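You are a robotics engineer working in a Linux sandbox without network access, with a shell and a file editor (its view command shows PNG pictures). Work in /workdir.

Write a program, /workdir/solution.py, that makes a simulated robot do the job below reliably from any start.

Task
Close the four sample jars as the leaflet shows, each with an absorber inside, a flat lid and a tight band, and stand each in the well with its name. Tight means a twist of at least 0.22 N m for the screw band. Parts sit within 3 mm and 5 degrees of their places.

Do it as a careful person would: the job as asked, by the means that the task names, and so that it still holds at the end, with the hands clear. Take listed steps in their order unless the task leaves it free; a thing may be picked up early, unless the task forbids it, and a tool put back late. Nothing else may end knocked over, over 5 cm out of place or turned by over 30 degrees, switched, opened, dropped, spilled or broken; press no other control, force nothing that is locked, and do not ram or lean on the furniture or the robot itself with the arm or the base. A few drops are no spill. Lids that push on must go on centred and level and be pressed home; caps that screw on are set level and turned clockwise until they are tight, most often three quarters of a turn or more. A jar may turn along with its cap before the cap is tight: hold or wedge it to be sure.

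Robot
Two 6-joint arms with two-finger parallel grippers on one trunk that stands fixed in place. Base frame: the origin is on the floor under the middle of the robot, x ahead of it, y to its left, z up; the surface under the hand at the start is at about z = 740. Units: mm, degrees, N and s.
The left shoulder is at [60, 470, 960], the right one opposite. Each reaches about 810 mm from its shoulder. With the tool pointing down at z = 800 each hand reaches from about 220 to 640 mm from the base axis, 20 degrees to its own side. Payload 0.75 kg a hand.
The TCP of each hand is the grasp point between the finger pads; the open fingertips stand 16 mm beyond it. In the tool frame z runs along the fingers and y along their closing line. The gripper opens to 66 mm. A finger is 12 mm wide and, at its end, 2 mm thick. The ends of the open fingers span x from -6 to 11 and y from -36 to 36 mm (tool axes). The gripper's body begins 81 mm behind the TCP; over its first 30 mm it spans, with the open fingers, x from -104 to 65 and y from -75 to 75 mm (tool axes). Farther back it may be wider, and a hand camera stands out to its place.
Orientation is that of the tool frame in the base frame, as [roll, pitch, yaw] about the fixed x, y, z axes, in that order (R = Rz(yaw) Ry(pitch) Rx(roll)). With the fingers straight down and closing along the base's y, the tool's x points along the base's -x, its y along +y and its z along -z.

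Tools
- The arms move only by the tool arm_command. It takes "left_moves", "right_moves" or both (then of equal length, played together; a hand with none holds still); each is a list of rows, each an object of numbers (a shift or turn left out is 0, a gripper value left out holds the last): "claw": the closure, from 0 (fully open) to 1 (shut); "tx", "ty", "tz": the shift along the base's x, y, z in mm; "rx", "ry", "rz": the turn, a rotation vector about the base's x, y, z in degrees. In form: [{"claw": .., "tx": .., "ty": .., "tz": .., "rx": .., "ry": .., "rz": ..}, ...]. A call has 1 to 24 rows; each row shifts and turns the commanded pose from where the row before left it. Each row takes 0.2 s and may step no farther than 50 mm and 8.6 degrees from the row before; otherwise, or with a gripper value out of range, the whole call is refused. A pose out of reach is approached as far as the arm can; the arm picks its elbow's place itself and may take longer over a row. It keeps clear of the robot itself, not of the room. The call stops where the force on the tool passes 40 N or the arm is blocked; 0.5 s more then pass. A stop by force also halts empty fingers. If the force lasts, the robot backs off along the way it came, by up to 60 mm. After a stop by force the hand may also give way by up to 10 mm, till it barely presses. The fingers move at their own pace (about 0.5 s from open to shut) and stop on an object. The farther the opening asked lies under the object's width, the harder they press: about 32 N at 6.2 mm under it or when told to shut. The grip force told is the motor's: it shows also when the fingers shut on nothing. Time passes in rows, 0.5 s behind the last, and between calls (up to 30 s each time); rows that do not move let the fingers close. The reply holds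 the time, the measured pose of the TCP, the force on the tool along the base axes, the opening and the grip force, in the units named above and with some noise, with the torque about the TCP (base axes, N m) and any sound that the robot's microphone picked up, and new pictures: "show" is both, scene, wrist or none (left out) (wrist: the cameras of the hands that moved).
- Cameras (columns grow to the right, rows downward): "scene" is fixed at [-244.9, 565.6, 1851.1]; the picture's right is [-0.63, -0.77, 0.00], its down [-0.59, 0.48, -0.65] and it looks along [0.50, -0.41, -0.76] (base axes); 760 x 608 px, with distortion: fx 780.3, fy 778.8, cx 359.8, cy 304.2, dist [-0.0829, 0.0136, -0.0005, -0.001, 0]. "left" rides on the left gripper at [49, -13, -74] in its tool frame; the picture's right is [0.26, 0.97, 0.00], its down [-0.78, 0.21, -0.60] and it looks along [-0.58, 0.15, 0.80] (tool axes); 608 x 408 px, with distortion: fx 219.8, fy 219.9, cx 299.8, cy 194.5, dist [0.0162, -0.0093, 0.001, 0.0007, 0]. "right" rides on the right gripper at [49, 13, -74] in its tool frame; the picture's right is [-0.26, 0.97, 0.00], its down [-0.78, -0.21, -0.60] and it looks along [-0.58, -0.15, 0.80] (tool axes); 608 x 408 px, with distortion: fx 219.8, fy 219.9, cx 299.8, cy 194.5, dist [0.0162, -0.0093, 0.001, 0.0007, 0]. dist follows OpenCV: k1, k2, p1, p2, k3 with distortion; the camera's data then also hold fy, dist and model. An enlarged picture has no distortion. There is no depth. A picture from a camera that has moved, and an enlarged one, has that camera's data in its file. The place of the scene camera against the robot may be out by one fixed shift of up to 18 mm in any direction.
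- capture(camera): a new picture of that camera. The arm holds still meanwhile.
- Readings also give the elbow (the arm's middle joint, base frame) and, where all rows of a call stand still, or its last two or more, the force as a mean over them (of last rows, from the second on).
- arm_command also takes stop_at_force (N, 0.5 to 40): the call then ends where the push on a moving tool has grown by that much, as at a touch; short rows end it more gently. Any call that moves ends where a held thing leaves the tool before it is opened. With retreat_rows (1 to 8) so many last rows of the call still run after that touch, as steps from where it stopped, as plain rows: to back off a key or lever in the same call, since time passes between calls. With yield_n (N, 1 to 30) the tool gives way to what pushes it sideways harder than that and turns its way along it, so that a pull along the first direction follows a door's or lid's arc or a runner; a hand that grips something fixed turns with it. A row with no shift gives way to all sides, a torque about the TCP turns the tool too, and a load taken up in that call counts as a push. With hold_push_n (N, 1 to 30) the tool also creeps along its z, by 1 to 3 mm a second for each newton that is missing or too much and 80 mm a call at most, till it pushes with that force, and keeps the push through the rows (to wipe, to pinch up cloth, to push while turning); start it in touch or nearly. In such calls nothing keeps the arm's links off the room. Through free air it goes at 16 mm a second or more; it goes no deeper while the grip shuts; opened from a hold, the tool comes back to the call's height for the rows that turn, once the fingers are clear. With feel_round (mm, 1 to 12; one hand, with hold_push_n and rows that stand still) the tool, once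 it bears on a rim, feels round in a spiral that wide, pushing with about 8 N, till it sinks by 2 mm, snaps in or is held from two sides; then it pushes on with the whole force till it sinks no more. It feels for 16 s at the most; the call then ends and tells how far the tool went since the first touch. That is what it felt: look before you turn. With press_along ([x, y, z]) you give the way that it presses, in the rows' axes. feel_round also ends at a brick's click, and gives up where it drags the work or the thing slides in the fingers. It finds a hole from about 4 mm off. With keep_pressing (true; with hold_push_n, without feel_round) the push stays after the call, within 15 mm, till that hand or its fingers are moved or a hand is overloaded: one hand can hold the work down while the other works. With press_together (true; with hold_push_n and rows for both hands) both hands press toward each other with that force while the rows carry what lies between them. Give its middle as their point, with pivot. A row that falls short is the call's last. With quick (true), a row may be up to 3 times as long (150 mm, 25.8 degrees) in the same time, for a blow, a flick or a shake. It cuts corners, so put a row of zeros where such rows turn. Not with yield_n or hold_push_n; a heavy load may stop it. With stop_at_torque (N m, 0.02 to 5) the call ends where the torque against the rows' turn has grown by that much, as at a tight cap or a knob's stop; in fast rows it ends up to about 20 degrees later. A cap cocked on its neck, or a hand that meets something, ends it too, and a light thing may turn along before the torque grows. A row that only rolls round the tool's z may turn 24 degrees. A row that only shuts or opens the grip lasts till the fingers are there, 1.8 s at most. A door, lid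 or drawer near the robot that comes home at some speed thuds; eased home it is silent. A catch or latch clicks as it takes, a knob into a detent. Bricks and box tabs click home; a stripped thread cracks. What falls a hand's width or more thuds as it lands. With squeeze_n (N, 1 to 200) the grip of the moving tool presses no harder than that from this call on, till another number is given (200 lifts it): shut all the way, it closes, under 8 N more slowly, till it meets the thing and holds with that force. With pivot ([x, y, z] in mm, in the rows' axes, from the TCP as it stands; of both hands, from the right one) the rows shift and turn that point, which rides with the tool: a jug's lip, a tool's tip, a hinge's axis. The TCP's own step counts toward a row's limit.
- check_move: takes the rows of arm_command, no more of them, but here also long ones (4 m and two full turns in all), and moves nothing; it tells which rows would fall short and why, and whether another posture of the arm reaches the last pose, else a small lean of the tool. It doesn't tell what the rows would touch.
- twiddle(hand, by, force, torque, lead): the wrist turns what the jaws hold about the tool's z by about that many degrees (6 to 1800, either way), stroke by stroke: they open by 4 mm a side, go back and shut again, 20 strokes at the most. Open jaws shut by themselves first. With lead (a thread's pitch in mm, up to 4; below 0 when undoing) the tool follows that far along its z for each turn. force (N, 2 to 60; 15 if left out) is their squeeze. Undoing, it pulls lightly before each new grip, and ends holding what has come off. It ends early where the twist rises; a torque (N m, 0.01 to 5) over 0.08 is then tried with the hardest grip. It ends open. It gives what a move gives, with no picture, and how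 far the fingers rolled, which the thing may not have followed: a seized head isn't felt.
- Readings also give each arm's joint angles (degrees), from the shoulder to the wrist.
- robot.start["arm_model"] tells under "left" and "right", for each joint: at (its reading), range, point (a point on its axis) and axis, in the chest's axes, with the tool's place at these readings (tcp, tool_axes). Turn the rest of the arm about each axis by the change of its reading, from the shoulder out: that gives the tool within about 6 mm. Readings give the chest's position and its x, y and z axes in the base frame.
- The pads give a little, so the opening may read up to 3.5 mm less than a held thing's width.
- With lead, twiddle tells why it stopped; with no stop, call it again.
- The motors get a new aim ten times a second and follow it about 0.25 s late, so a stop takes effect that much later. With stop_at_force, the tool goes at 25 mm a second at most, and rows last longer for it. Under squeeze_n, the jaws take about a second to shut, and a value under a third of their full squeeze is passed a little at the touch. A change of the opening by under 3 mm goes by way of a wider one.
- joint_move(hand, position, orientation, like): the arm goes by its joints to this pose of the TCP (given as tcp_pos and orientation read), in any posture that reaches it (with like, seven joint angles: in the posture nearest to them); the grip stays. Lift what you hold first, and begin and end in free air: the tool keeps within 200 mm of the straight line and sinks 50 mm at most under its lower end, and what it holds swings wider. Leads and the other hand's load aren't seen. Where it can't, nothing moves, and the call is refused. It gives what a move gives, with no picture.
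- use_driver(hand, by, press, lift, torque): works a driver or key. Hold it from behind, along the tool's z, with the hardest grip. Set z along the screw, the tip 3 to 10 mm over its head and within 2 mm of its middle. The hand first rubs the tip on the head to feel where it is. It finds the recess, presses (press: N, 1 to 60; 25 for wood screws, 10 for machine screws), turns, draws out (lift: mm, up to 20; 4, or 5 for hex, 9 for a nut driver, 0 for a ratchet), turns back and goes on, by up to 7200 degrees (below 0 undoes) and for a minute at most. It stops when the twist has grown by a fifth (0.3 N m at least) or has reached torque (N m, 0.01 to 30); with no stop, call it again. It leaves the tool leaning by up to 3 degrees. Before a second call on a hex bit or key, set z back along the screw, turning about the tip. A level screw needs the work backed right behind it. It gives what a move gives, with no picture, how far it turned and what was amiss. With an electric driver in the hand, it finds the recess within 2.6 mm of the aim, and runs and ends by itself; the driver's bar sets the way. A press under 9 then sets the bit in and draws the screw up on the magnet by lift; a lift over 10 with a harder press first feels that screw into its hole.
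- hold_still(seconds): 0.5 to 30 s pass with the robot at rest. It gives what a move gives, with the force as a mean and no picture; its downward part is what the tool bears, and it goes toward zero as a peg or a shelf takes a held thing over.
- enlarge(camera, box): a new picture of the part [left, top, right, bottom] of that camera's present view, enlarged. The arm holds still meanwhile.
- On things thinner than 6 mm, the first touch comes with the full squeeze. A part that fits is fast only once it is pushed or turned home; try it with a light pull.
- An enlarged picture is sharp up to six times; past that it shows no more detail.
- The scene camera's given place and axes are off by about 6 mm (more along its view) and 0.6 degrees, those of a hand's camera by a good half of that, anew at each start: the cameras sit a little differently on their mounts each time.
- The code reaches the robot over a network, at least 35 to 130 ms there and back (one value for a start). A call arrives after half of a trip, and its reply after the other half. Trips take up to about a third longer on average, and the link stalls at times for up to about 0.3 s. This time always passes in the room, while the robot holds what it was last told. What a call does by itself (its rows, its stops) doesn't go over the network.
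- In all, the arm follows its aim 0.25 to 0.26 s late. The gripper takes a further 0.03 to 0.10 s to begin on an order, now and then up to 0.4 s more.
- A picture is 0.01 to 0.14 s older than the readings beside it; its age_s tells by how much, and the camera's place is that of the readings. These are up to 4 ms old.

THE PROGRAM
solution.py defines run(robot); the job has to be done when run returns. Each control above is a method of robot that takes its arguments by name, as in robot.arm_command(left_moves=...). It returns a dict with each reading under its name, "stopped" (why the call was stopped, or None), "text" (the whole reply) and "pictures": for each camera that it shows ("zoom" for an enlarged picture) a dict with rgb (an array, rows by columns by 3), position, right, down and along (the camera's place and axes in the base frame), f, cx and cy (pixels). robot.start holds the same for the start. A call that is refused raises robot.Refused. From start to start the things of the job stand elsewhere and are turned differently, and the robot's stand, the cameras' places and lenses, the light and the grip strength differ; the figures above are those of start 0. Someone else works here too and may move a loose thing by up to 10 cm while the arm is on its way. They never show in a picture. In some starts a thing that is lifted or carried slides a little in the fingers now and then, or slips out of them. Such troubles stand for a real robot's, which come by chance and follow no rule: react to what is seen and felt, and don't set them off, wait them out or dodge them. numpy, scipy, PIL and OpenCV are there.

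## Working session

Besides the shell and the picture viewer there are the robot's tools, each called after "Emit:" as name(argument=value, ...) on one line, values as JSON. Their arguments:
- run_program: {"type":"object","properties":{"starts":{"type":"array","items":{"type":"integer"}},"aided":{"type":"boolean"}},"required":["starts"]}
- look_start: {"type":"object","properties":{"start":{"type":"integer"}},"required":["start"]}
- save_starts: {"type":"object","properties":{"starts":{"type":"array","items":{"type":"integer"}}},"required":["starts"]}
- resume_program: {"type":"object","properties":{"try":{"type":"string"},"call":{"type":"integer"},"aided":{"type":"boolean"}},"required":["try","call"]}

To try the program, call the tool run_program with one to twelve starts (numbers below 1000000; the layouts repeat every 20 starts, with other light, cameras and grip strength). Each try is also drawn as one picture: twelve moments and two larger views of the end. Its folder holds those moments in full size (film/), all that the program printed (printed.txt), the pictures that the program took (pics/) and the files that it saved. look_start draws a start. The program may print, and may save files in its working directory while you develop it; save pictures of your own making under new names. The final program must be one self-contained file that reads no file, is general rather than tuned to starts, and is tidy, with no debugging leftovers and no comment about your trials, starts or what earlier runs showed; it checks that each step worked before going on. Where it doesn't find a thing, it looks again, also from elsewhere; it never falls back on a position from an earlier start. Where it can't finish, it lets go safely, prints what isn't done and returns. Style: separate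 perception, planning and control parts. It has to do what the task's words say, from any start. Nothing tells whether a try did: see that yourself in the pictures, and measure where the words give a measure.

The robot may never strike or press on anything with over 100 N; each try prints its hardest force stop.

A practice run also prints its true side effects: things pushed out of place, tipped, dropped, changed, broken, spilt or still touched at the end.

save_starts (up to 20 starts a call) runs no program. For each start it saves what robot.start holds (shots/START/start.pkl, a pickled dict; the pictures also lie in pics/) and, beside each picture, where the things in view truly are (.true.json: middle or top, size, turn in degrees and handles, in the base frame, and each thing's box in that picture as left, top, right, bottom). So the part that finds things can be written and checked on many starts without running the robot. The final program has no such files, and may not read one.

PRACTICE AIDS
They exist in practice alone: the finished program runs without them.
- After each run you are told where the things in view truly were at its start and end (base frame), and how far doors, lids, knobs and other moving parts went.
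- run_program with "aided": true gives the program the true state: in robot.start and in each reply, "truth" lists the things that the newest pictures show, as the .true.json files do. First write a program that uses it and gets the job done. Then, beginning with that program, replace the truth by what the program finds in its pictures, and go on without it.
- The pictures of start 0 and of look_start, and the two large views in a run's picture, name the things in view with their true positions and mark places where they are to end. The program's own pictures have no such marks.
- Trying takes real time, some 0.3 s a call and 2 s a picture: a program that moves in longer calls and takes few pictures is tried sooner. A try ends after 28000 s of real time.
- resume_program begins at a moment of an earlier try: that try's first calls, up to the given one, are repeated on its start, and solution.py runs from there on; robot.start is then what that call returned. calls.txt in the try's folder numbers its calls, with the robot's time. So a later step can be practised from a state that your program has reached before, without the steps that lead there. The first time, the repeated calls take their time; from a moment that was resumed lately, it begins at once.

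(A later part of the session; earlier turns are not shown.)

```bash
cd /workdir; cat src/b_things.py src/b_ztable.py
```

```text
# A jar's origin is the middle of its filling's top; a lid's or band's the middle of its top face;
# a sachet's lies behind the middle of its stripe, with x out of the printed face. z is up through the thing.
# For each kind: its radius, and how far it reaches below and above its origin.
EXTENT = {"jar": (28.0, 34.3, 23.7), "lid": (26.2, 4.6, 0.0), "band": (29.5, 14.0, 0.0), "sachet": (15.0, 22.0, 6.0)}
STRIPE_Z = 768.0
SEATED = {"jar": 18.3, "lid": 43.2, "band": 50.0}  # heights over a well's mouth; the band's before it is turned
# The heights at which things stand on the table or a board; their height and tilt on a board's edge.
STANDING = {"jar": (774.3, 789.3), "band": (753.7, 768.7), "lid": (768.3, 759.6, 744.6), "sachet": (STRIPE_Z,)}
LEANING = {"jar": (782.0, 25.0), "band": (763.0, 21.0)}
# Ways to come to rest beside the seat: so far aside, so much higher, and so tilted (the side it lies toward up).
ASKEW = {"jar": [(4, 0, 0), (4, 3, 7), (8, 7, 12)],
         "lid": [(2, 0, 0), (5, 2, 7.3), (2, 1.8, 4.4), (9, 2, 8)],
         "band": [(2, 0, 0), (2, -3.5, 0), (-1.5, 3, 8), (-4, 3, 9), (2, 7, 0), (-6, 3, 17), (-10, 0, 29)]}
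JAR_PROFILE = [(25.2, 23.7), (28.0, 8.7), (28.0, -12.0), (28.0, -33.3)]  # radius and height
SUNK_PROFILE = [(25.2, 23.7), (28.0, 8.7), (28.0, -2.0), (28.0, -12.0), (28.0, -18.0)]  # down to a well's mouth
LID_PROFILE = [(26.15, 0.0), (26.15, -1.6)]
BAND_PROFILE = [(28.7, 0.0), (29.5, -13.7)]
FILLING_RADIUS, MOUTH_RADIUS, BAND_HOLE = 24.7, 22.0, 21.55
RIMS = {"jar": (), "lid": (26.15,), "band": (BAND_HOLE, 28.7)}  # the plainly seen circles on top of each
FILLING_TINT = {"tomato": (0.82, 0.35), "spinach": (-0.34, 0.63), "pumpkin": (0.36, 0.9), "beet": (0.72, -0.46)}
LID_EDGE_STEP = unit([-0.2, -0.5, -0.85])  # from a lid's face to its brown edge
BAND_TINT, WOOD_TINT, WHITE_TINT = (0.12, 0.37), (0.22, 0.35), (0.02, 0.05)


class Thing:
    """A jar, lid, band or sachet where it was seen. Only jars have a name."""

    def __init__(self, kind, T, name=None, quality=0.0):
        self.kind, self.pose, self.name, self.quality = kind, T, name, quality
        self.position, self.axis = T[:3, 3], T[:3, 2]
        self.radius, self.below, self.above = EXTENT[kind]
        self.tilt = angle_between(self.axis, UP)
        self.top = self.position[2] + self.above + self.radius * np.sin(np.radians(self.tilt))

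    def at(self, T):
        return Thing(self.kind, T, self.name, self.quality)

    def apart(self, point):
        return norm(self.position[:2] - point[:2])

    def hull(self):
        """Points round its foot and its top."""
        return apply(self.pose, [[x * self.radius, y * self.radius, z] for z in (-self.below, self.above)
                                 for x, y in circle_outline((0, 0, 0), 1.0, ANY, 12)[:, :2]])


def hide_thing(view, thing):
    """Mark what a thing covers in a picture as hidden; a band may be seen through."""
    if thing.kind != "band":
        return view.hide(thing.hull(), 1.5)
    section = np.array([[BAND_HOLE, 0, 0], [BAND_HOLE, 0, -3], [29.5, 0, 0], [29.5, 0, -14], [27, 0, -14]])
    for turn in range(0, 360, 12):
        view.hide(apply(thing.pose, np.vstack([section @ rot_z(turn + more).T for more in (0, 12)])), 0.8)


def ray_radius(outline, eye, z):
    """How far from the axis the lines of sight to an outline's points pass the height z."""
    points = outline[:, :3]
    return np.linalg.norm((points + (eye - points) * (z - points[:, 2:]) / (eye[2] - points[:, 2:]))[:, :2], axis=1)


def silhouette(profile, eye):
    """The parts of a stack of circles that form its outer contour as seen from eye."""
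    parts = []
    for radius, z in profile:
        circle = circle_outline((0, 0, z), radius, ANY, 90)
        parts.append(circle[np.all([ray_radius(circle, eye, h) > r + 0.15 for r, h in profile if h != z], 0)])
    return parts


def thing_outline(thing, view, sunk=False):
    """The edges that a round thing shows. sunk: it is a jar that stands in a well."""
    eye = apply(inv(thing.pose), view.camera[:3, 3])
    if thing.kind == "lid":
        side = silhouette(LID_PROFILE, eye)[1]
        face = circle_outline((0, 0, 0), LID_PROFILE[0][0], ANY, 90)
        face[face[:, 6:8] @ unit(eye[:2]) > 0.5, 9:] = LID_EDGE_STEP
        return np.vstack([face, side[::2]])
    if thing.kind == "band":
        return np.vstack([circle_outline((0, 0, 0), r, ANY, 90) for r in (BAND_HOLE, BAND_PROFILE[0][0])]
                         + silhouette(BAND_PROFILE, eye)[1:])
    red, blue = np.subtract(FILLING_TINT[thing.name], (0.12, 0.2)) * [1, -1]
    filling = circle_outline((0, 0, 0), FILLING_RADIUS, unit((red + blue) / 3 - np.array([red, 0, blue])), 120)
    clear = (ray_radius(filling, eye, 23.7) < MOUTH_RADIUS) & (ray_radius(filling, eye, 13.0) < MOUTH_RADIUS + 0.5)
    return np.vstack((silhouette(SUNK_PROFILE, eye)[:-1] if sunk else silhouette(JAR_PROFILE, eye)) + [filling[clear]])


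def fit_thing(view, guess, reach, shift, tilt, sunk=False):
    """A round thing moved from guess onto the picture; it may be shift mm and tilt degrees off."""
    thing, spread = guess, np.r_[np.broadcast_to(shift, 3), tilt, tilt, 0.01]
    for reach in (reach, max(1.0, reach / 3)):
        fit = fit_outline(view, thing_outline(thing, view, sunk), thing.pose, reach, spread, guess.pose)
        thing = thing.at(fit.pose)
    thing.quality = fit.count / max(fit.seen.sum(), 0.6 * len(fit.seen))
    return thing


def guess_at(view, spot, z, axis, depth):
    """A thing at height z, with this axis, that would be spotted where spot is: depth mm under its origin."""
    eye = view.camera[:3, 3]
    point = eye + (spot.position - eye) * (z - depth * axis[2] - eye[2]) / (spot.position[2] - eye[2])
    if spot.kind == "jar" and depth == 0:  # the neck hides the near side of the filling's top
        sight = unit(eye - point)
        point = point + 9.0 * (sight / max(sight @ axis, 0.6) - axis)
    return spot.at(pose(point + depth * axis, rot_between(UP, axis)))


def fit_lying(view, spot, heights, depth=0.0):
    """Fit a spotted thing: level at one of these heights, or else leaning on a board's edge."""
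    best = best_of(fit_thing(view, guess_at(view, spot, z, UP, depth), 3.0, (8, 8, 2), 0.3) for z in heights)
    if best.quality > 0.85 or spot.kind not in LEANING:
        return best
    z, tilt = LEANING[spot.kind]
    guesses = [guess_at(view, spot, z, rot(rot_z(turn) @ [tilt, 0, 0])[:, 2], depth) for turn in range(0, 360, 30)]
    leaning = best_of(fit_thing(view, guess, 3.5, (8, 8, 4), 5.0) for guess in guesses)
    if leaning.quality < 0.85:
        leaning = refit(view, leaning, (8, 8, 4), 5.0) or leaning
    return leaning if leaning.tilt > 12 and leaning.quality > best.quality + 0.03 else best


def best_of(things):
    return max(things, key=lambda thing: thing.quality, default=None)


def like(colours, tint, within):
    """Where log colours have about this tint and are not black."""
    return (np.linalg.norm(chroma(colours) - tint, axis=-1) < within) & (colours.max(-1) > np.log(45))


def is_white(colours):
    return (colours[..., 0] - colours[..., 2] < 0.3) & like(colours, WHITE_TINT, 0.3) & (colours.min(-1) > np.log(80))


def ring_kernel(inner, outer, cell):
    steps = np.arange(-int(outer / cell) - 1, int(outer / cell) + 2) * cell
    spots = steps[None] + 1j * steps[:, None]
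    ring = (np.abs(spots) >= inner) & (np.abs(spots) <= outer)
    return (ring / ring.sum()).astype(np.float32), np.angle(spots)


def disc(radius, cell):
    return (ring_kernel(0, radius, cell)[0] > 0).astype(np.uint8)


def share(mask, inner, outer, cell):
    """For each cell of a map, the share of a ring round it that lies in mask."""
    return cv2.filter2D(mask.astype(np.float32), -1, ring_kernel(inner, outer, cell)[0], borderType=cv2.BORDER_CONSTANT)


def edge_field(colours, seen, faint):
    """The edges of a picture as complex numbers of size up to 1, whose angle is twice that of the gradient."""
    channels = np.dstack([colours.mean(2), 2 * chroma(colours)])
    field = ((cv2.Sobel(channels, -1, 1, 0) + 1j * cv2.Sobel(channels, -1, 0, 1)) ** 2).sum(2)
    field *= cv2.erode(seen.astype(np.uint8), np.ones((3, 3))) / (np.abs(field) + faint ** 2)
    return field.real.astype(np.float32), field.imag.astype(np.float32)


def roundness(colours, seen, radius, cell):
    """For each cell of a map, how much of a circle round it runs along an edge."""
    ring, angle = ring_kernel(radius - 1.2, radius + 1.2, cell)
    return sum(cv2.filter2D(part, -1, ring * wave(2 * angle), borderType=cv2.BORDER_CONSTANT)
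               for part, wave in zip(edge_field(colours, seen, 0.15 * cell), (np.cos, np.sin)))


def peaks(score, points, least, most):
    """The points of a map where score peaks above least, best first."""
    found, score = [], score.copy()
    while len(found) < most and score.max() > least:
        found.append(points.reshape(-1, 3)[score.argmax()])
        score[np.linalg.norm(points - found[-1], axis=2) < 30] = 0
    return found


def map_around(view, centre, radius):
    """A level map for things within radius of centre: cell, points, colours, seen, and where to look."""
    cell = 1.5 if radius > 100 else 1.0
    points, colours, seen = view.ground(centre, radius + 32, cell)
    return cell, points, colours, seen, np.linalg.norm(points - centre, axis=2) < radius


def spot_jars(view, centre, radius, gaps=6.2):
    """Rough places of the jars near centre, from the colour of their fillings. gaps: mm of glass edges to bridge."""
    cell, points, colours, seen, near = map_around(view, centre, radius + 10)
    found = []
    for name, tint in FILLING_TINT.items():
        mask = cv2.morphologyEx((like(colours, tint, 0.27) & seen).astype(np.uint8), cv2.MORPH_CLOSE, disc(gaps / 2, cell))
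        mask = cv2.morphologyEx(mask, cv2.MORPH_OPEN, disc(9, cell))
        score = share(mask, 0, 25, cell) * near * mask
        if score.max() > 0.3:
            patches = cv2.connectedComponents(mask)[1]
            found.append(Thing("jar", pose(points[patches == patches.flat[score.argmax()]].mean(0)), name, score.max()))
    return found


def find_jars(view, centre, radius, heights=STANDING["jar"]):
    found = []
    for gaps, depth in ((0.0, 0.0), (6.2, 13.0), (6.2, 6.0)):  # by the filling's top, else by all of it
        sure = {jar.name for jar in found if jar.quality > 0.85}
        found += [fit_lying(view, spot, heights, depth) for spot in spot_jars(view, centre, radius, gaps) if spot.name not in sure]
    found = [best_of(jar for jar in found if jar.name == name) for name in WELLS]
    return [jar for jar in found if jar and jar.quality > 0.68]


def tinted(view, thing, radius, tint, within):
    """Whether the top of a thing, at this radius, has about this tint."""
    pixels = view.project(apply(thing.pose, circle_outline((0, 0, 0), radius, ANY, 24)[:, :3]))
    pixels = pixels[view.shows(pixels)]
    return len(pixels) > 0 and like(view.sample(view.log, pixels[None]), tint, within).mean() > 0.6


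def looks_right(view, thing):
    """Whether a fitted round thing has the colour of its kind."""
    if thing.kind == "jar":
        return filling_map(view, thing, 23.0)[0].sum() > 150 / 0.5 ** 2
    return tinted(view, thing, *{"lid": (22.5, WHITE_TINT, 0.2), "band": (25.2, BAND_TINT, 0.22)}[thing.kind])


def find_lids(view, centre, radius, heights=STANDING["lid"]):
    cell, points, colours, seen, near = map_around(view, centre, radius)
    score = roundness(colours, seen, 26.0, cell) * share(like(colours, WHITE_TINT, 0.2), 0, 20, cell) * near
    found = [fit_lying(view, Thing("lid", pose(point)), heights) for point in peaks(score, points, 0.25, 6)]
    return [lid for lid in found if lid.quality > 0.7 and looks_right(view, lid)]


def find_bands(view, centre, radius, heights=STANDING["band"]):
    cell, points, colours, seen, near = map_around(view, centre, radius)
    score = roundness(colours, seen, 21.6, cell) + roundness(colours, seen, 28.75, cell)
    score *= share(like(colours, BAND_TINT, 0.2), 23, 27, cell) * near / 2
    found = [fit_lying(view, Thing("band", pose(point)), heights) for point in peaks(score, points, 0.16, 6)]
    return [band for band in found if band.quality > 0.62 and looks_right(view, band)]


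def blobs(mask, points):
    """Each patch of a map's mask as its middle, its long direction, its length and its width."""
    count, labels, stats, _ = cv2.connectedComponentsWithStats(mask.astype(np.uint8))
    for label in range(1, count):
        if stats[label, cv2.CC_STAT_AREA] >= 10:
            patch = points[labels == label]
            spread, axes = np.linalg.eigh(np.cov(patch[:, :2].T))
            yield patch.mean(0), np.r_[axes[:, 1], 0], *np.sqrt(12 * np.abs(spread[::-1]))


def sachet_at(middle, along, behind=0.0):
    """An upright sachet, so many mm behind a line; its printed face is to the robot."""
    facing = cross(UP, along) * np.sign(along[1])
    return Thing("sachet", pose(middle - behind * facing, rot_z(azimuth(facing))), quality=0.8)


def spot_sachets(view, centre, radius):
    """Rough places of the sachets near centre, from the dark marks that they make on their board."""
    cell, points, colours, seen, near = map_around(view, centre, radius)
    light = colours.mean(2)
    dark = cv2.morphologyEx(light, cv2.MORPH_BLACKHAT, np.ones((int(15 / cell),) * 2)) > 0.3
    dark &= (share(is_white(colours) & seen, 20, 26, cell) > 0.6) & seen & near
    return [sachet_at(middle, along) for middle, along, length, width in blobs(dark, points)
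            if 20 < length < 42 and width < 18]


def find_sachets(view, centre, radius, heights=STANDING["sachet"]):
    """Upright sachets near centre, by the red stripe on their white face."""
    points, colours, seen = view.ground(np.r_[centre[:2], heights[0]], radius + 14, 0.4)
    red = cv2.morphologyEx(((chroma(colours)[..., 0] > 0.4) & seen).astype(np.uint8), cv2.MORPH_OPEN, np.ones((2, 2)))
    return [sachet_at(middle, along, 3.0) for middle, along, length, width in blobs(red, points)
            if 18 < length < 27 and width < 7]


FINDERS = {"jar": find_jars, "sachet": find_sachets, "lid": find_lids, "band": find_bands}


def find_near(view, kind, point, radius, name=None, heights=None):
    """The thing of this kind and name that is nearest to point, within radius, or None."""
    heights = heights or STANDING[kind]
    found = FINDERS[kind](view, np.r_[point[:2], np.mean(heights[:2])], radius, heights)
    found = [thing for thing in found if thing.name == name and thing.apart(point) < radius]
    return min(found, key=lambda thing: thing.apart(point), default=None)


def refit(view, thing, shift, tilt):
    """A thing fitted anew where it is expected, or None if it is not there."""
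    if thing.kind == "sachet":
        return find_near(view, "sachet", thing.position, 10.0)
    seen = fit_thing(view, thing, 1.5, shift, tilt)
    if seen.quality < 0.85:
        guesses = [thing.at(shifted(thing.pose, rot_z(turn) @ [3.0, 0, 0])) for turn in range(0, 360, 60)]
        seen = best_of([seen] + [fit_thing(view, guess, 2.5, shift, tilt) for guess in guesses])
    return seen if seen.quality > 0.6 else None


def find_held(view, tool, held):
    """A held round thing in the tool frame, or None. It may have slid, or swung about the closing line."""
    seen = refit(view, held.at(tool @ held.pose), 3.0, 3.0)
    if seen is None or seen.quality < 0.8:
        pads = pose([PAD_X, 0, 12])
        guesses = [held.at(shifted(tool @ pads @ pose(R=rot([0, swing, 0])) @ inv(pads) @ held.pose, -slide * UP))
                   for slide in range(0, 21 if held.kind == "jar" else 9, 4) for swing in (-24, -12, 0, 12, 24)]
        seen = best_of([seen] * bool(seen) + [fit_thing(view, guess, 3.0, 3.0, 5.0) for guess in guesses])
        seen = refit(view, seen, 3.0, 5.0)
    return seen and seen.at(inv(tool) @ seen.pose)


def find_seated(view, kind, mouth, name):
    """The jar in a well, or the lid or band on that jar, even if it lies askew; None if there is none."""
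    sunk = kind == "jar"
    level = Thing(kind, pose(mouth + SEATED[kind] * UP), name if sunk else None)
    good, least, lowest = {"jar": (0.7, 0.5, -3.0), "lid": (0.96, 0.8, -3.0), "band": (0.93, 0.62, -7.0)}[kind]

    def fits(aside, up, tilt):
        shift = (3, 3, 0.05 if sunk and not tilt else 2 + bool(aside))
        guesses = [pose(level.position + rot_z(turn) @ [aside, 0, up], rot(rot_z(turn) @ [0, -tilt, 0]))
                   for turn in range(0, 360, 30 if tilt else 60 if aside else 360)]
        return [fit_thing(view, level.at(T), 2.5, shift, 0.3 * (not sunk) + 0.05 + tilt / 6, sunk) for T in guesses]

    best = best_of(fits(0, 0, 0) + (fits(1.5, 0, 0) if sunk else []))
    for aside, up, tilt in ASKEW[kind]:
        if best.quality < good:
            other = best_of(fits(aside, up, tilt))
            best = other if other.quality > best.quality + (0 if not tilt else 0.12 if sunk else 0.03) else best
    found = best.quality > least and best.position[2] - level.position[2] > lowest and looks_right(view, best)
    return best if found else None


def loaded_outline(view, holder, tops):
    """What shows of the holder's outline with these things topping its wells, and their own rims."""
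    eye, clear, rims = apply(inv(holder), view.camera[:3, 3]), np.ones(len(HOLDER_OUTLINE), bool), []
    for top in tops:
        centre = apply(inv(holder), top.position) + top.above * UP
        foot = centre * [1, 1, 0]
        for z in np.linspace(0, centre[2], 5):
            clear &= ray_radius(HOLDER_OUTLINE[:, :3] - foot, eye - foot, z) > 31.5
        rims += [circle_outline(centre, radius, ANY, 30) for radius in RIMS[top.kind]]
    return np.vstack([HOLDER_OUTLINE[clear]] + rims)


def likely_poses(view, outline, T, radius):
    """The few poses within radius of T, and turned a little, in which an outline best runs along edges."""
    field = cv2.GaussianBlur(np.dstack(edge_field(view.log, view.free, 0.3)), (0, 0), 1.8 * view.scale(T[:3, 3]))
    steps = np.arange(-int(radius / 3), int(radius / 3) + 1) * 3.0
    shifts, found = np.array([(x, y, 0) for x in steps for y in steps if norm((x, y)) <= radius]), []
    for turn in range(-24, 25, 3):
        turned = T @ pose(R=rot_z(turn))
        points = apply(turned, outline[::2, :3]) + shifts[:, None]
        pixels = view.project(points)
        along = view.project(points + outline[::2, 3:6] @ turned[:3, :3].T) - pixels
        edges = view.sample(field, pixels) @ [1, 1j] * np.exp(-2j * np.angle(along @ [1, 1j]))
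        score = -(edges.real * view.shows(pixels)).sum(1)
        found.append((score.max(), shifted(turned, shifts[score.argmax()])))
    return [guess for _, guess in sorted(found, key=lambda f: -f[0])[:4]]


def refit_loaded(view, holder, tops, radius):
    """The holder's top (a Fit) within radius of where it stood with these things topping its wells, or None."""
    def fit_from(guess, reach):
        outline = loaded_outline(view, guess, [top.at(guess @ inv(holder) @ top.pose) for top in tops])
        return fit_outline(view, outline, guess, reach, [8, 8, 2, 0.4, 0.4, 4])

    fit = max((fit_from(holder, reach) for reach in (3.0, 7.0)), key=lambda fit: fit.count)
    if fit.support > 0.72 and fit.count > 60:
        return fit
    guesses = likely_poses(view, loaded_outline(view, holder, tops), holder, radius)
    fit = max([fit] + [fit_from(guess, 3.0) for guess in guesses], key=lambda fit: fit.count)
    return fit if fit.count > 60 and fit.support > max(0.55, 0.8 - fit.count / 1000) else None


def filling_map(view, jar, radius):
    """Where the middle of a jar's filling shows its own colour, and where another, in cells of 0.5 mm."""
    points, colours, seen = view.ground(jar.position + 4 * UP, radius, 0.5)
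    middle = seen & (np.linalg.norm(points[..., :2] - jar.position[:2], axis=2) < radius)
    own = like(colours, FILLING_TINT[jar.name], 0.33)
    return middle & own, middle & ~own


def covered_filling(view, jar):
    """The area of a jar's filling, in mm2, that something hides."""
    return filling_map(view, jar, 19.0)[1].sum() * 0.5 ** 2


class Table:
    """The table from above, pieced together from pictures: its wood, its boards and the leaflet."""

    CELL, CORNER = 2.0, np.array([100.0, -700.0])

    def __init__(self):
        self.xy = self.CORNER + self.CELL * np.moveaxis(np.indices((420, 740)), 0, -1)
        self.colours = np.zeros(self.xy.shape[:2] + (3,), np.float32)
        self.steepness = np.zeros(self.xy.shape[:2])
        self.wood = self.boards = np.zeros(self.xy.shape[:2], bool)
        self.heights = np.where(self.xy[..., 0] < 205, PLATFORM_Z, TABLE_Z).astype(np.float32)

    def cells(self, points):
        index = np.rint((np.asarray(points)[..., :2] - self.CORNER) / self.CELL).astype(int)
        return tuple(np.moveaxis(np.clip(index, 0, np.array(self.heights.shape) - 1), -1, 0))

    def hull(self, points):
        """The cells under the convex hull of some points."""
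        mask = np.zeros(self.heights.shape, np.uint8)
        return cv2.fillConvexPoly(mask, cv2.convexHull(np.stack(self.cells(points)[::-1], -1).astype(np.int32)), 1) > 0

    def disc(self, radius):
        return disc(radius, self.CELL)

    def add(self, view):
        points = np.dstack([self.xy, np.full(self.heights.shape, BOARD_Z)])
        pixels, sight = view.project(points), view.camera[:3, 3] - points
        steepness = sight[..., 2] / np.linalg.norm(sight, axis=2) * view.shows(pixels) * (view.local(points)[..., 2] > 10)
        better = steepness > 0.9 * self.steepness
        self.colours[better], self.steepness[better] = view.sample(view.log, pixels)[better], steepness[better]

    def read(self, holder):
        """Tell wood, boards and leaflet apart. The leaflet leans back behind the holder's first place."""
        seen, tint, light = self.steepness > 0.5, chroma(self.colours), self.colours.mean(2)
        warmth, middle = tint.sum(2), seen & (np.abs(self.xy - (480, 50)) < (200, 640)).all(2)
        wood_warmth = np.percentile(warmth[middle], 65)
        self.wood = seen & (np.abs(warmth - wood_warmth) < 0.25) & like(self.colours, WOOD_TINT, 0.3)
        white = seen & (warmth < wood_warmth - 0.28) & like(self.colours, WHITE_TINT, 0.3)
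        white &= light > np.median(light[middle & self.wood]) - 0.3
        count, patches = cv2.connectedComponents(cv2.morphologyEx(white.astype(np.uint8), cv2.MORPH_OPEN, self.disc(9)))
        self.boards = np.zeros_like(white)
        for patch in (self.xy[patches == label] for label in range(1, count)):
            x, y = patch.mean(0) - holder[:2, 3]
            if len(patch) * self.CELL ** 2 > 20000 and -190 < x < 130 and abs(y) < 480:
                self.boards |= self.hull(cv2.boxPoints(cv2.minAreaRect(patch.astype(np.float32))))
        beside = cv2.dilate(self.boards.astype(np.uint8), self.disc(12)) > 0
        ahead, aside = np.moveaxis(self.xy - holder[:2, 3], -1, 0)
        paper = white & ~beside & (ahead > 105) & (np.abs(aside) < 330)
        paper = cv2.morphologyEx(paper.astype(np.uint8), cv2.MORPH_OPEN, self.disc(4))
        behind = np.maximum.accumulate(cv2.dilate(paper, self.disc(14)), 0).cumsum(0) * self.CELL
        self.heights = np.maximum.reduce([np.where(self.xy[..., 0] < 205, PLATFORM_Z, TABLE_Z), self.boards * BOARD_Z,
                                          np.minimum(TABLE_Z + 1.8 * behind, 1010)]).astype(np.float32)
```

```bash
cd /workdir; cat src/a_geometry.py src/c_calibration.py; cat exp/dev.py
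```

```text
"""Close four sample jars as the leaflet shows and leave each in the well with its name.

Parts of the program:
  geometry     poses and the arm's kinematic chain
  perception   finds things in pictures and fits their outlines
  calibration  learns each arm's joint offsets and camera mount from views of the holder
  planning     chooses grasps, viewpoints and a place for the holder
  control      moves an arm against its joint friction
  job          the leaflet's steps, each with its check

Units: mm, degrees, N. Poses are 4 x 4 matrices.
"""
import math
from collections import namedtuple

import cv2
import numpy as np
from scipy.optimize import least_squares

# ======================================================================== geometry

UP = np.array([0.0, 0.0, 1.0])
HANDS = ("left", "right")


def norm(v):
    return math.hypot(*v)


def unit(v):
    return np.asarray(v, float) / max(norm(v), 1e-12)


def cross(a, b):
    return np.array([a[1] * b[2] - a[2] * b[1], a[2] * b[0] - a[0] * b[2], a[0] * b[1] - a[1] * b[0]])


def rot(vector):
    """Rotation matrix of a rotation vector."""
    return cv2.Rodrigues(np.radians(np.asarray(vector, float)))[0]


def rotvec(R):
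    """Rotation vector of a rotation matrix (under a half turn)."""
    v = 0.5 * np.array([R[2, 1] - R[1, 2], R[0, 2] - R[2, 0], R[1, 0] - R[0, 1]])
    return unit(v) * np.degrees(np.arctan2(norm(v), 0.5 * (np.trace(R) - 1)))


def rot_z(angle):
    return rot([0, 0, angle])


def rot_between(a, b):
    """The smallest rotation that takes direction a to direction b."""
    return rot(unit(cross(a, b)) * angle_between(a, b))


def angle_between(a, b):
    return math.degrees(math.atan2(norm(cross(a, b)), np.dot(a, b)))


def angle_about(axis, a, b):
    """The turn about axis that takes a to b."""
    a, b = a - axis * (a @ axis), b - axis * (b @ axis)
    return math.degrees(math.atan2(cross(a, b) @ axis, a @ b))


def azimuth(v):
    return math.degrees(math.atan2(v[1], v[0]))


def wrap(angle):
    return (angle + 180.0) % 360.0 - 180.0


def orthonormal(M):
    u, _, vt = np.linalg.svd(np.asarray(M, float))
    return u @ vt


def pose(position=(0, 0, 0), R=np.eye(3)):
    T = np.eye(4)
    T[:3, :3], T[:3, 3] = R, position
    return T


def inv(T):
    return pose(-T[:3, :3].T @ T[:3, 3], T[:3, :3].T)


def apply(T, points):
    return np.asarray(points, float) @ T[:3, :3].T + T[:3, 3]


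def shifted(T, shift):
    return pose(T[:3, 3] + shift, T[:3, :3])


def from_rpy(angles):
    return rot_z(angles[2]) @ rot([0, angles[1], 0]) @ rot([angles[0], 0, 0])


def to_rpy(R):
    return np.degrees([np.arctan2(R[2, 1], R[2, 2]), -np.arcsin(R[2, 0]), np.arctan2(R[1, 0], R[0, 0])])


def tool_axes(heading, lean=0.0):
    """Fingers down, then leant so that they point toward heading; the closing line stays level."""
    return rot_z(heading) @ rot([0, -lean, 0]) @ np.diag([-1.0, 1.0, -1.0])


class Chain:
    """The six turning joints of one arm, as the robot describes them."""

    JOINTS = [0, 1, 3, 4, 5, 6]

    def __init__(self, start, hand):
        model = start["arm_model"][hand]
        chest = pose(start["chest position"], orthonormal(np.transpose(start["chest axes"])))
        self.home = np.array(model["at"])[self.JOINTS]
        self.limits = np.array(model["range"])[self.JOINTS]
        self.points = apply(chest, model["point"])[self.JOINTS]
        self.axes = np.array([unit(chest[:3, :3] @ a) for a in np.array(model["axis"])[self.JOINTS]])
        self.tool = chest @ pose(model["tcp"], orthonormal(np.transpose(model["tool_axes"])))
        self.shoulder, self.elbow, self.wrist = self.points[[1, 2, 4]]
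        self.wrist_in_tool = apply(inv(self.tool), self.wrist)
        self.upper, self.fore = norm(self.elbow - self.shoulder), norm(self.wrist - self.elbow)

    def link(self, joint, turn):
        R = rot(self.axes[joint] * turn)
        return pose(self.points[joint] - R @ self.points[joint], R)

    def forward(self, q):
        T = np.eye(4)
        for joint, turn in enumerate(q - self.home):
            T = T @ self.link(joint, turn)
        return T @ self.tool

    def span(self, T):
        """Distance from the shoulder to the wrist for the tool pose T."""
        return norm(apply(T, self.wrist_in_tool) - self.shoulder)

    def inverse(self, T):
        """Joint angles for T with the elbow up and the wrist bent down."""
        return self.solve(T @ inv(self.forward(self.solve(T))) @ T)

    def solve(self, T):
        """The same in closed form, for axes that meet exactly."""
        axes, d = self.axes, np.zeros(6)
        wrist = apply(T, self.wrist_in_tool) - self.shoulder
        d[0] = angle_about(axes[0], self.wrist - self.shoulder, wrist)
        bend = (wrist @ wrist - self.upper ** 2 - self.fore ** 2) / (2 * self.upper * self.fore)
        d[2] = np.degrees(np.arccos(np.clip(bend, -1, 1)))
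        d[2] -= angle_about(axes[2], self.elbow - self.shoulder, self.wrist - self.elbow)
        d[1] = angle_about(axes[1], apply(self.link(2, d[2]), self.wrist) - self.shoulder,
                           rot(-axes[0] * d[0]) @ wrist)
        arm = rot(axes[0] * d[0]) @ rot(axes[1] * d[1]) @ rot(axes[2] * d[2])
        rest = arm.T @ T[:3, :3] @ self.tool[:3, :3].T
        along = self.tool[:3, 2]
        forearm = unit(self.wrist - self.elbow)
        d[4] = angle_between(forearm, rest @ along) - angle_about(axes[4], forearm, along)
        d[3] = angle_about(axes[3], rot(axes[4] * d[4]) @ along, rest @ along)
        spin = (rot(axes[3] * d[3]) @ rot(axes[4] * d[4])).T @ rest
        d[5] = angle_about(axes[5], axes[4], spin @ axes[4])
        return wrap(self.home + d)


# ===================================================================== calibration


class Body:
    """An arm as it truly is: its chain, the offsets of its joint readings, and its camera's mount."""

    SPREAD = np.r_[1.5, 1.0, 1.0, 4.0, 1.5, 4.0, [4.0] * 3, [0.3] * 3]

    def __init__(self, start, hand):
        self.chain = Chain(start, hand)
        self.lens = View(start["pictures"][hand], np.eye(4))
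        tool = pose(start[hand + "_tcp_pos"], from_rpy(start[hand + "_orientation"]))
        self.stated_mount = inv(tool) @ stated_camera(start["pictures"][hand])
        self.set(np.zeros(12))

    def set(self, errors):
        self.errors, self.offsets = errors, errors[:6]
        self.mount = pose(self.stated_mount[:3, 3] + errors[6:9], rot(errors[9:]) @ self.stated_mount[:3, :3])

    def tool(self, q):
        return self.chain.forward(q + self.offsets)

    def camera(self, q):
        return self.tool(q) @ self.mount

    def joints(self, T):
        return self.chain.inverse(T) - self.offsets


class Calibration:
    """Fits both bodies, and the holder's place, to sightings of the holder and of the fingertips."""

    def __init__(self, bodies):
        self.bodies = bodies
        self.sightings, self.fingertips, self.places = [], [], []

    def holder(self, place=-1):
        x, y, yaw = self.places[place]
        return pose((x, y, HOLDER_Z), rot_z(yaw))

    def add_fingertips(self, hand, view, tips):
        self.fingertips.append((hand, view.local(tips)))

    def add_holder(self, hand, q, view, fit, moved):
        """moved: the holder does not stand where it stood at the sighting before."""
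        if moved or not self.places:
            self.places.append(np.r_[fit.position[:2], azimuth(fit.pose[:3, 0])])
        floor = np.diag([0.3] * 3 + [0.08] * 3) ** 2
        whiten = np.linalg.cholesky(np.linalg.inv(np.linalg.inv(fit.information + 1e-4 * np.eye(6)) + floor)).T
        self.sightings.append((hand, q, inv(view.camera) @ fit.pose, whiten, len(self.places) - 1))

    def residuals(self, x):
        for k, hand in enumerate(HANDS):
            self.bodies[hand].set(x[12 * k:12 * k + 12])
        self.places = list(x[24:].reshape(-1, 3))
        parts = [x[:24] / np.tile(Body.SPREAD, 2)]
        for hand, tips in self.fingertips:
            parts.append((apply(self.bodies[hand].mount, tips) - [0, 0, TIP_Z]) / [0.25, 0.2, 0.4])
        for hand, q, relative, whiten, place in self.sightings:
            seen, holder = self.bodies[hand].camera(q) @ relative, self.holder(place)
            parts.append(whiten @ np.r_[seen[:3, 3] - holder[:3, 3], rotvec(seen[:3, :3] @ holder[:3, :3].T)])
        return np.concatenate(parts)

    def solve(self):
        """Fit all; gives each holder sighting's misfit in units of its expected error."""
        x = np.concatenate([self.bodies[hand].errors for hand in HANDS] + self.places)
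        x = least_squares(self.residuals, x, loss="soft_l1", f_scale=2.0, x_scale="jac", max_nfev=25).x
        misfit = self.residuals(x)[24 + 3 * len(self.fingertips):]
        return np.sqrt((misfit.reshape(-1, 6) ** 2).mean(1))


# ---------------------------------------------------------------- development hooks (not in the final file)
import sys, pickle, time, traceback, inspect, io
np.set_printoptions(precision=2, suppress=True, linewidth=220)
_OUT = open('o.txt', 'w', buffering=1); _PICS = []; _T0 = time.time(); _LAST = {'n': 0}
_print = print
def log(*a): _print(*a, file=_OUT)
def print(*a):
    log('!!', *a)
    if isinstance(a[0], str) and ':' in a[0] or 'All' in str(a[0]): _print(*a)
def _where(): return '/'.join(f.function for f in inspect.stack(0)[2:9][::-1] if f.function not in ('attempt', 'w', 'work', 'run', '_run', 'look', '<module>', 'main', '_a', '_l', '<lambda>'))
def _truth(r):
    t = r.get('truth'); return [] if t is None else (t if isinstance(t, list) else t['things'])
def _near(kind, p):
    c = [k for k in _LAST.get('truth', []) if k['name'].endswith(kind)]
    k = min(c, key=lambda k: norm(np.array(k['centre'][:2]) - p[:2]), default=None)
    return k and (k['centre'], k['yaw'], k['tilt'])
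_look = Arm.look
def _l(self, target=None, half=None):
    v = _look(self, target, half); _LAST['truth'] = _truth(_LAST['reply']); pic = dict(next(iter(_LAST['reply']['pictures'].values())))
    pic['rgb'] = cv2.imencode('.jpg', np.asarray(pic['rgb']), [1, 96, cv2.IMWRITE_JPEG_SAMPLING_FACTOR, cv2.IMWRITE_JPEG_SAMPLING_FACTOR_444])[1]
    _PICS.append(dict(tag=_where(), hand=self.hand, pic=pic, camera=v.camera, tool=self.pose, width=self.width, q=self.q, truth=_LAST['truth'], target=target, held=self.held and (self.held.kind, self.held.pose, self.held.name)))
    log(f'pic {len(_PICS) - 1} t={self.reply["t"]:.0f} call={_LAST.get("n")}', _PICS[-1]['tag']); return v
Arm.look = _l
_read = Arm.read
def _r(self, reply):
    _read(self, reply)
    extra = [l for l in reply['text'].split('\n') if not l.startswith(('left_', 'right_', 'chest', 't:')) and l.strip() and 'picture' not in l and 'truth' not in l and 'camera' not in l and 'joints allow' not in l and 'so far' not in l] if _LAST['n'] > 0 else []
    if extra: log('   text', _LAST['n'], ' | '.join(extra)[:300])
    if np.abs(self.force).max() > 34: log('   force', _LAST['n'], self.force, _where())
Arm.read = _r
def _show(t): return t and (t.kind, t.name, t.position.round(1), 'tilt', round(t.tilt, 1), 'q', round(float(t.quality), 2))
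def _wrap(owner, name, after):
    f = getattr(owner, name) if owner else globals()[name]
    def w(*a, **k):
        r = f(*a, **k); after(r, *a, **k); return r
    w.__name__ = name
    setattr(owner, name, w) if owner else globals().__setitem__(name, w)
def _h(arm): return arm.held and arm.held.at(arm.pose @ arm.held.pose)
_wrap(None, 'find_near', lambda r, v, kind, p, *a, **k: log('  near', _show(r), 'TRUE', _near(kind, p)))
_wrap(None, 'find_seated', lambda r, v, kind, p, *a, **k: r and log('  seated', _show(r), 'TRUE', _near(kind, p)))
_wrap(None, 'refit', lambda r, v, t, *a, **k: log('  refit', _show(r), 'moved', r and (r.position - t.position).round(1), 'TRUE', _near(t.kind, t.position)))
_wrap(Job, 'check_hold', lambda r, s, arm, *a: log('  held', _show(_h(arm)), 'in tool', arm.held.position, 'w', arm.width))
_wrap(Scout, 'refit_holder', lambda r, s, *a: log('  holder', r and (r.position.round(1), round(azimuth(r.pose[:3, 0]), 1), r.count, round(r.support, 2)), 'TRUE', _near('holder', s.holder[:3, 3])))
_wrap(Scout, 'calibrate', lambda r, s: log('cal', [b.errors for b in s.bodies.values()], s.holder[:3, 3]))
_wrap(Scout, 'survey', lambda r, s, *a: log('survey', *['\n    ' + str(_show(t)) for t in sorted(s.loose, key=lambda t: t.kind)]))
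_wrap(Arm, 'grip', lambda r, a, w, **k: log('  grip', w, '->', r, 'at', a.pose[:3, 3], 'lean', round(angle_between(a.pose[:3, 2], -UP)), 'F', a.force, 'q', a.q.round()))
_wrap(Arm, 'trim', lambda r, a, p, g, *x, **k: log('    trim', apply(a.pose, p) - g, 'F', a.force))
_wrap(Arm, 'sink', lambda r, a, p, g, *x: log('  sink', r, apply(a.pose, p) - g))
_wrap(Arm, 'feel_round', lambda r, a, *x: log('  FEEL', a.pose[:3, 3]))
def _tr(a, kind):
    _LAST['truth'] = _truth(_LAST['reply']); r = _near(kind, a.pose[:3, 3]); return r and (r[0][2], r[1])
_wrap(Arm, 'screw', lambda r, a, *x: log('    screw', x, r, 'q5', a.q[5].round(), a.pose[:3, 3].round(1), 'F', a.force.round(), 'M', a.torque[2], 'w', a.width, _tr(a, 'band'), _tr(a, 'jar')))
_let_go = Job.let_go
def _lg(self, arm):
    h = _h(arm); _LAST['truth'] = _truth(_LAST['reply']); under = {'lid': 'jar', 'band': 'lid'}.get(h.kind)
    a, b = _near(h.kind, h.position), under and _near(under, h.position)
    log('  RELEASE', arm.hand, h.kind, h.position.round(2).tolist(), 'tilt', round(h.tilt, 1), 'TRUE', a, b, a and b and (np.array(a[0]) - b[0]).tolist())
    if _PICS: _PICS[-1]['release'] = dict(tool=arm.pose, held=h.pose, kind=h.kind, truth=_LAST['truth'], holder=self.scout.holder)
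    _let_go(self, arm)
Job.let_go = _lg
_attempt = Job.attempt
class _Proxy:
    def __init__(s, r): s._r = r; s.start = r.start; s.Refused = r.Refused
    def __getattr__(s, name):
        def call(**k):
            _LAST['n'] += 1; _LAST['reply'] = getattr(s._r, name)(**k); return _LAST['reply']
        return call
_run = run
def run(robot):
    try: _run(_Proxy(robot))
    except Exception: log(traceback.format_exc()); _print('CRASH', traceback.format_exc()[-400:])
    finally: pickle.dump(_PICS, open('pics.pkl', 'wb')); log('end real', round(time.time() - _T0), 'cpu', round(time.process_time()), 'calls', _LAST.get('n'), 'pics', len(_PICS))
_wrap(None, 'fit_thing', lambda r, v, g, *a: sys._getframe(2).f_code.co_name == 'lay_on' and log('  hoverlid', _show(r), 'moved', (r.position - g.position).round(2)))
def _a(self, step, *a, **k):
    log('=====', step.__name__, [x for x in a if isinstance(x, str)], 'call', _LAST.get('n'), 'real', round(time.time() - _T0), 'cpu', round(time.process_time()))
    return _attempt(self, step, *a, **k)
Job.attempt = _a
```

```bash
cd /workdir; ls -t exp runs | head -100; cat exp/e22.py; cat tmp/tr.py tmp/rel.py tmp/ed.py tmp/o2.sh tmp/lib.py tmp/v.py
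```

```text
runs:
035_start118
035_start115
035_start109
035_start114
035_start110
035_start112
035_start116
035_start119
035_start113
035_start105
035_start111
035_start117
034_start103
032_start100
032_start103
032_start104
032_start107
032_start102
032_start101
032_start108
032_start106
031_start12
030_start12
029_start12
029_start1
029_start5
028_start5
027_start1
027_start5
026_start22
026_start38
026_start33
026_start32
026_start25
026_start24
023_start1
022_start1
024_start16
025_start16
021_start1
020_start1
017_start5
019_start5
014_start5
013_start1
017_start1
016_start5
015_start5
018_start5
011_start1
010_start1
009_start1
008_start1
008_start3
012_start1
006_start1
006_start12
006_start5
005_start1
007_start5
003_start5
004_start5
002_start1

exp:
dev.py
e22.py
e21.py
e20.py
e19.py
e18.py
e17.py
e16.py
common.py
e15.py
e11.py
e14.py
e13.py
e12.py
e10.py
e9.py
e8.py
e7.py
e6.py
e5.py
e4.py
fit.py
e3.py
base.py
vis.py
e2.py
e1.py

def _run(robot):
    st = pickle.load(open('/workdir/shots/103/start.pkl', 'rb')); now = robot.start
    robot.start = dict(st); job = Job(robot); s = job.scout; robot.start = now
    E = [[-0.14,0.06,-0.23,0.5,-0.4,0.26,2.32,-1.76,-0.48,-0.07,-0.31,0.], [0.03,0.02,0.07,-0.27,-0.7,0.04,-0.71,2.46,5.98,0.05,-0.56,-0.01]]
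    for h, e in zip(HANDS, E): s.bodies[h].set(np.array(e)); s.arms[h].read(now)
    s.holder = s.home = pose([373.8, 73.4, 766.6], rot_z(-11.6)); s.active = 'left'; arm = s.arms['left']
    def tr():
        _LAST['truth'] = _truth(_LAST['reply']); return _near('band', arm.pose[:3, 3]), _near('jar', arm.pose[:3, 3]), _near('holder', arm.pose[:3, 3])
    def take(name, spin=-135):
        band = s.examine(arm, name, ['band']); arm.grip(OPEN)
        R = tool_axes(bearing(arm.body, band.position)) @ rot_z(spin)
        arm.travel(pose(band.position + 29 * UP, R), s.relief())
        band = refit(arm.look(band.position, 45.0), band, (3, 3, 3), 0.3)
        arm.approach(pose(band.position + 5.5 * UP, R), within=0.6, tall=0.8); arm.grip(0.0, squeeze_n=200)
        return band
    def leave():
        arm.grip(OPEN); arm.aim_known = False; arm.rise(40.0)
    def turn(label, angle, step, **k):
        q0, t0 = arm.q[5], arm.reply['t']; rows = int(angle / step); log('X before', label, 'z', arm.pose[2, 3].round(1), 'F', arm.force, 'M', arm.torque, tr())
        try: arm.send([arm.aim @ pose(R=rot_z(angle * j / rows)) for j in range(1, rows + 1)], **k); r = 'through'
        except Setback as e: r = str(e)
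        log('X after ', label, r[:90], '| rolled %.0f in %.1fs' % (q0 - arm.q[5], arm.reply['t'] - t0), 'z', arm.pose[2, 3].round(1), 'F', arm.force, 'M', arm.torque, tr())
    def tilt(band, deg, depth):
        foot = pose(np.r_[arm.aim[:2, 3], arm.aim[2, 3] - 62]); ax = arm.pose[:3, 0] * [1, 1, 0]
        arm.send([shifted(foot @ pose(R=rot(unit(ax) * deg * j / 6)) @ inv(foot) @ arm.aim, -depth * UP * j / 6) for j in range(1, 7)], rest=1)
    for n, name in enumerate(['beet', 'spinach', 'pumpkin', 'tomato']):
        band = take(name); arm.press(8)
        turn('free', 280, 11.7 if n % 2 else 8, stop_at_torque=0.12)
        if arm.aim_known: arm.press(-10)
        leave()
        band = take(name)
        if n == 0:
            arm.press(10); turn('second', 200, 8, stop_at_torque=0.12); leave()
            for M in (0.2, 0.25, 0.3):
                take(name, -45); arm.press(22); turn(f'press22 {M}', 60, 4, stop_at_torque=M); leave()
        if n == 1:
            turn('second push', 190, 8, stop_at_torque=0.25, hold_push_n=12); leave()
            for N, M in ((12, 0.25), (18, 0.25), (18, 0.3)):
                take(name, -45); turn(f'hold{N} {M}', 60, 4, stop_at_torque=M, hold_push_n=N); leave()
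        if n == 2:
            arm.press(10); turn('second', 200, 8, stop_at_torque=0.12); leave()
            for deg, depth, M in ((8, 10, 0.3), (12, 10, 0.3), (-12, 14, 0.35)):
                take(name, -45); tilt(band, deg, depth); turn(f'tilt{deg} {depth} {M}', 40, 4, stop_at_torque=M); leave()
        if n == 3:
            arm.press(10); turn('second', 200, 8, stop_at_torque=0.12); leave()
            for side, depth, M in ((10, 12, 0.3), (16, 12, 0.3), (-16, 16, 0.35)):
                take(name, -15); way = unit(arm.pose[:3, 0] * [1, 1, 0]) * side - depth * UP
                arm.send([shifted(arm.aim, way * j / 5) for j in range(1, 6)], rest=1); turn(f'side{side} {depth} {M}', 40, 4, stop_at_torque=M); leave()
    s.examine(arm, 'tomato', ['band'])
import re,sys,glob,numpy as np
np.set_printoptions(precision=2,suppress=True)
for pre in sys.argv[1:]:
    R={}
    for f in sorted(glob.glob(f'/workdir/runs/{pre}_*/o.txt')):
        L=open(f).read().split('\n')[:3000]; first=None; hand='l'
        for i,l in enumerate(L):
            if l.startswith('  held') or l.startswith('  refit'): first=None
            m=re.match(r'    trim \[(.*?)\]',l)
            if m and first is None: first=np.array(m[1].split(),float)
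            m=re.match(r'  RELEASE (\w+) (lid|band)',l)
            if m and first is not None: R.setdefault((m[1],m[2]),[]).append(first)
    for k,v in R.items():
        v=np.array(v); h=np.linalg.norm(v[:,:2],axis=1); print(pre,k,len(v),'xy pct50/80/95',np.percentile(h,[50,80,95]),'z',np.percentile(v[:,2],[5,20,50,80,95]))
import re,sys,glob,numpy as np
rows=[]
for f in sorted(glob.glob(f'/workdir/runs/{sys.argv[1]}_*/o.txt')):
    L=open(f).read().split('\n'); out=[]
    for i,l in enumerate(L):
        m=re.match(r'  RELEASE (\w+) (lid|band) \[(.*?)\] tilt (\S+) .*(\[[-\d., ]+\]|None)$',l)
        if m:
            nxt=next((x for x in L[i+1:i+14] if x.startswith('  seated')),'')
            t=re.search(r"\('(\w+)'.*'tilt', ([\d.]+)",nxt); ok=bool(t and t[1]==m[2] and float(t[2])<2.8)
            d=eval(m[5]); p=np.array(eval(m[3])); b=np.arctan2(p[1]-(470 if m[1]=='left' else -470),p[0]-60)
            if d and abs(d[0])<6 and abs(d[1])<6:
                r=d[0]*np.cos(b)+d[1]*np.sin(b); s=-d[0]*np.sin(b)+d[1]*np.cos(b); rows.append((m[1]=='left',m[2]=='band',r,s,d[2],ok)); out.append(f"{m[1][0].upper() if m[1]=='left' else ''}{m[2][0]}({r:.1f},{s:.1f},{d[2]:.0f}){'' if ok else 'X'}")
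            else: out.append(m[2][0]+'?'+('' if ok else 'X'))
    print(f.split('/')[-2][-3:],' '.join(out))
R=np.array(rows,float)
for l in (0,1):
  for b in (0,1):
    S=R[(R[:,0]==l)&(R[:,1]==b)]
    if len(S): print('left' if l else 'right','band' if b else 'lid',len(S),'mean',S[:,2:].mean(0).round(2),'sd',S[:,2:5].std(0).round(2))
def edit(p,*pairs):
    p='/workdir/'+p; s=open(p).read()
    for a,b in pairs:
        if isinstance(a,tuple):
            i=s.index(a[0]); j=s.index(a[1],i) if a[1] else len(s); s=s[:i]+b+s[j:]
        else:
            assert s.count(a)==1,(p,a,s.count(a)); s=s.replace(a,b)
    open(p,'w').write(s)
#!/bin/bash
# o2.sh run until-pattern before after : lines round the first match, without pic/trim lines
grep -v "joints allow\|^pic\|  trim" /workdir/runs/$1/o.txt | sed -e 's/array(//g; s/np.float64//g; s/None, //g; s/  */ /g; s/\.0,/,/g; s/\.0\]/]/g; s/\.0)/)/g' | grep -m1 -B$3 -A$4 -- "$2" | cut -c1-190
import pickle,glob,sys,time,json
sys.path.insert(0,'/workdir/tmp')
for f in sorted(glob.glob('/workdir/src/[a-z]_*.py')): exec(compile(open(f).read(),f,'exec'))
from sheet import sheet
np.set_printoptions(precision=2,suppress=True,linewidth=200)
def load(run):
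    P=pickle.load(open(sorted(glob.glob(f'/workdir/runs/{run}*/pics.pkl'),key=len)[0],'rb'))
    for p in P:
        if np.ndim(p['pic']['rgb'])<3: p['pic']['rgb']=cv2.imdecode(p['pic']['rgb'],1)
        v=p['view']=View(p['pic'],p['camera'])
        if p.get('tool') is not None:
            for hull in finger_hulls(p['width']): v.hide(apply(p['tool'],hull),1.0)
    return P
def draw(v,items,scale=1,base=None):
    im=cv2.resize(v.rgb,None,fx=scale,fy=scale,interpolation=cv2.INTER_CUBIC) if base is None else base
    for pts,col in items:
        for p in (v.project(pts)+.5)*scale-.5: cv2.circle(im,(int(round(p[0])),int(round(p[1]))),1,col if not isinstance(col,int) else (255,0,255),-1)
    return im
def drawfit(v,outline,f,scale=1,base=None):
    pts=apply(f.pose,outline[:,:3]); return draw(v,[(pts[f.good],(0,255,255)),(pts[~f.good&f.seen],(255,0,0))],scale,base)
from lib import *
run=sys.argv[1]; idx=[int(a) for a in sys.argv[4:]]
P=load(run)
sheet([P[i]['view'].rgb for i in idx],int(sys.argv[2]),int(sys.argv[3]),labels=[f"{i} {P[i]['tag'][-32:]}" for i in idx])
```

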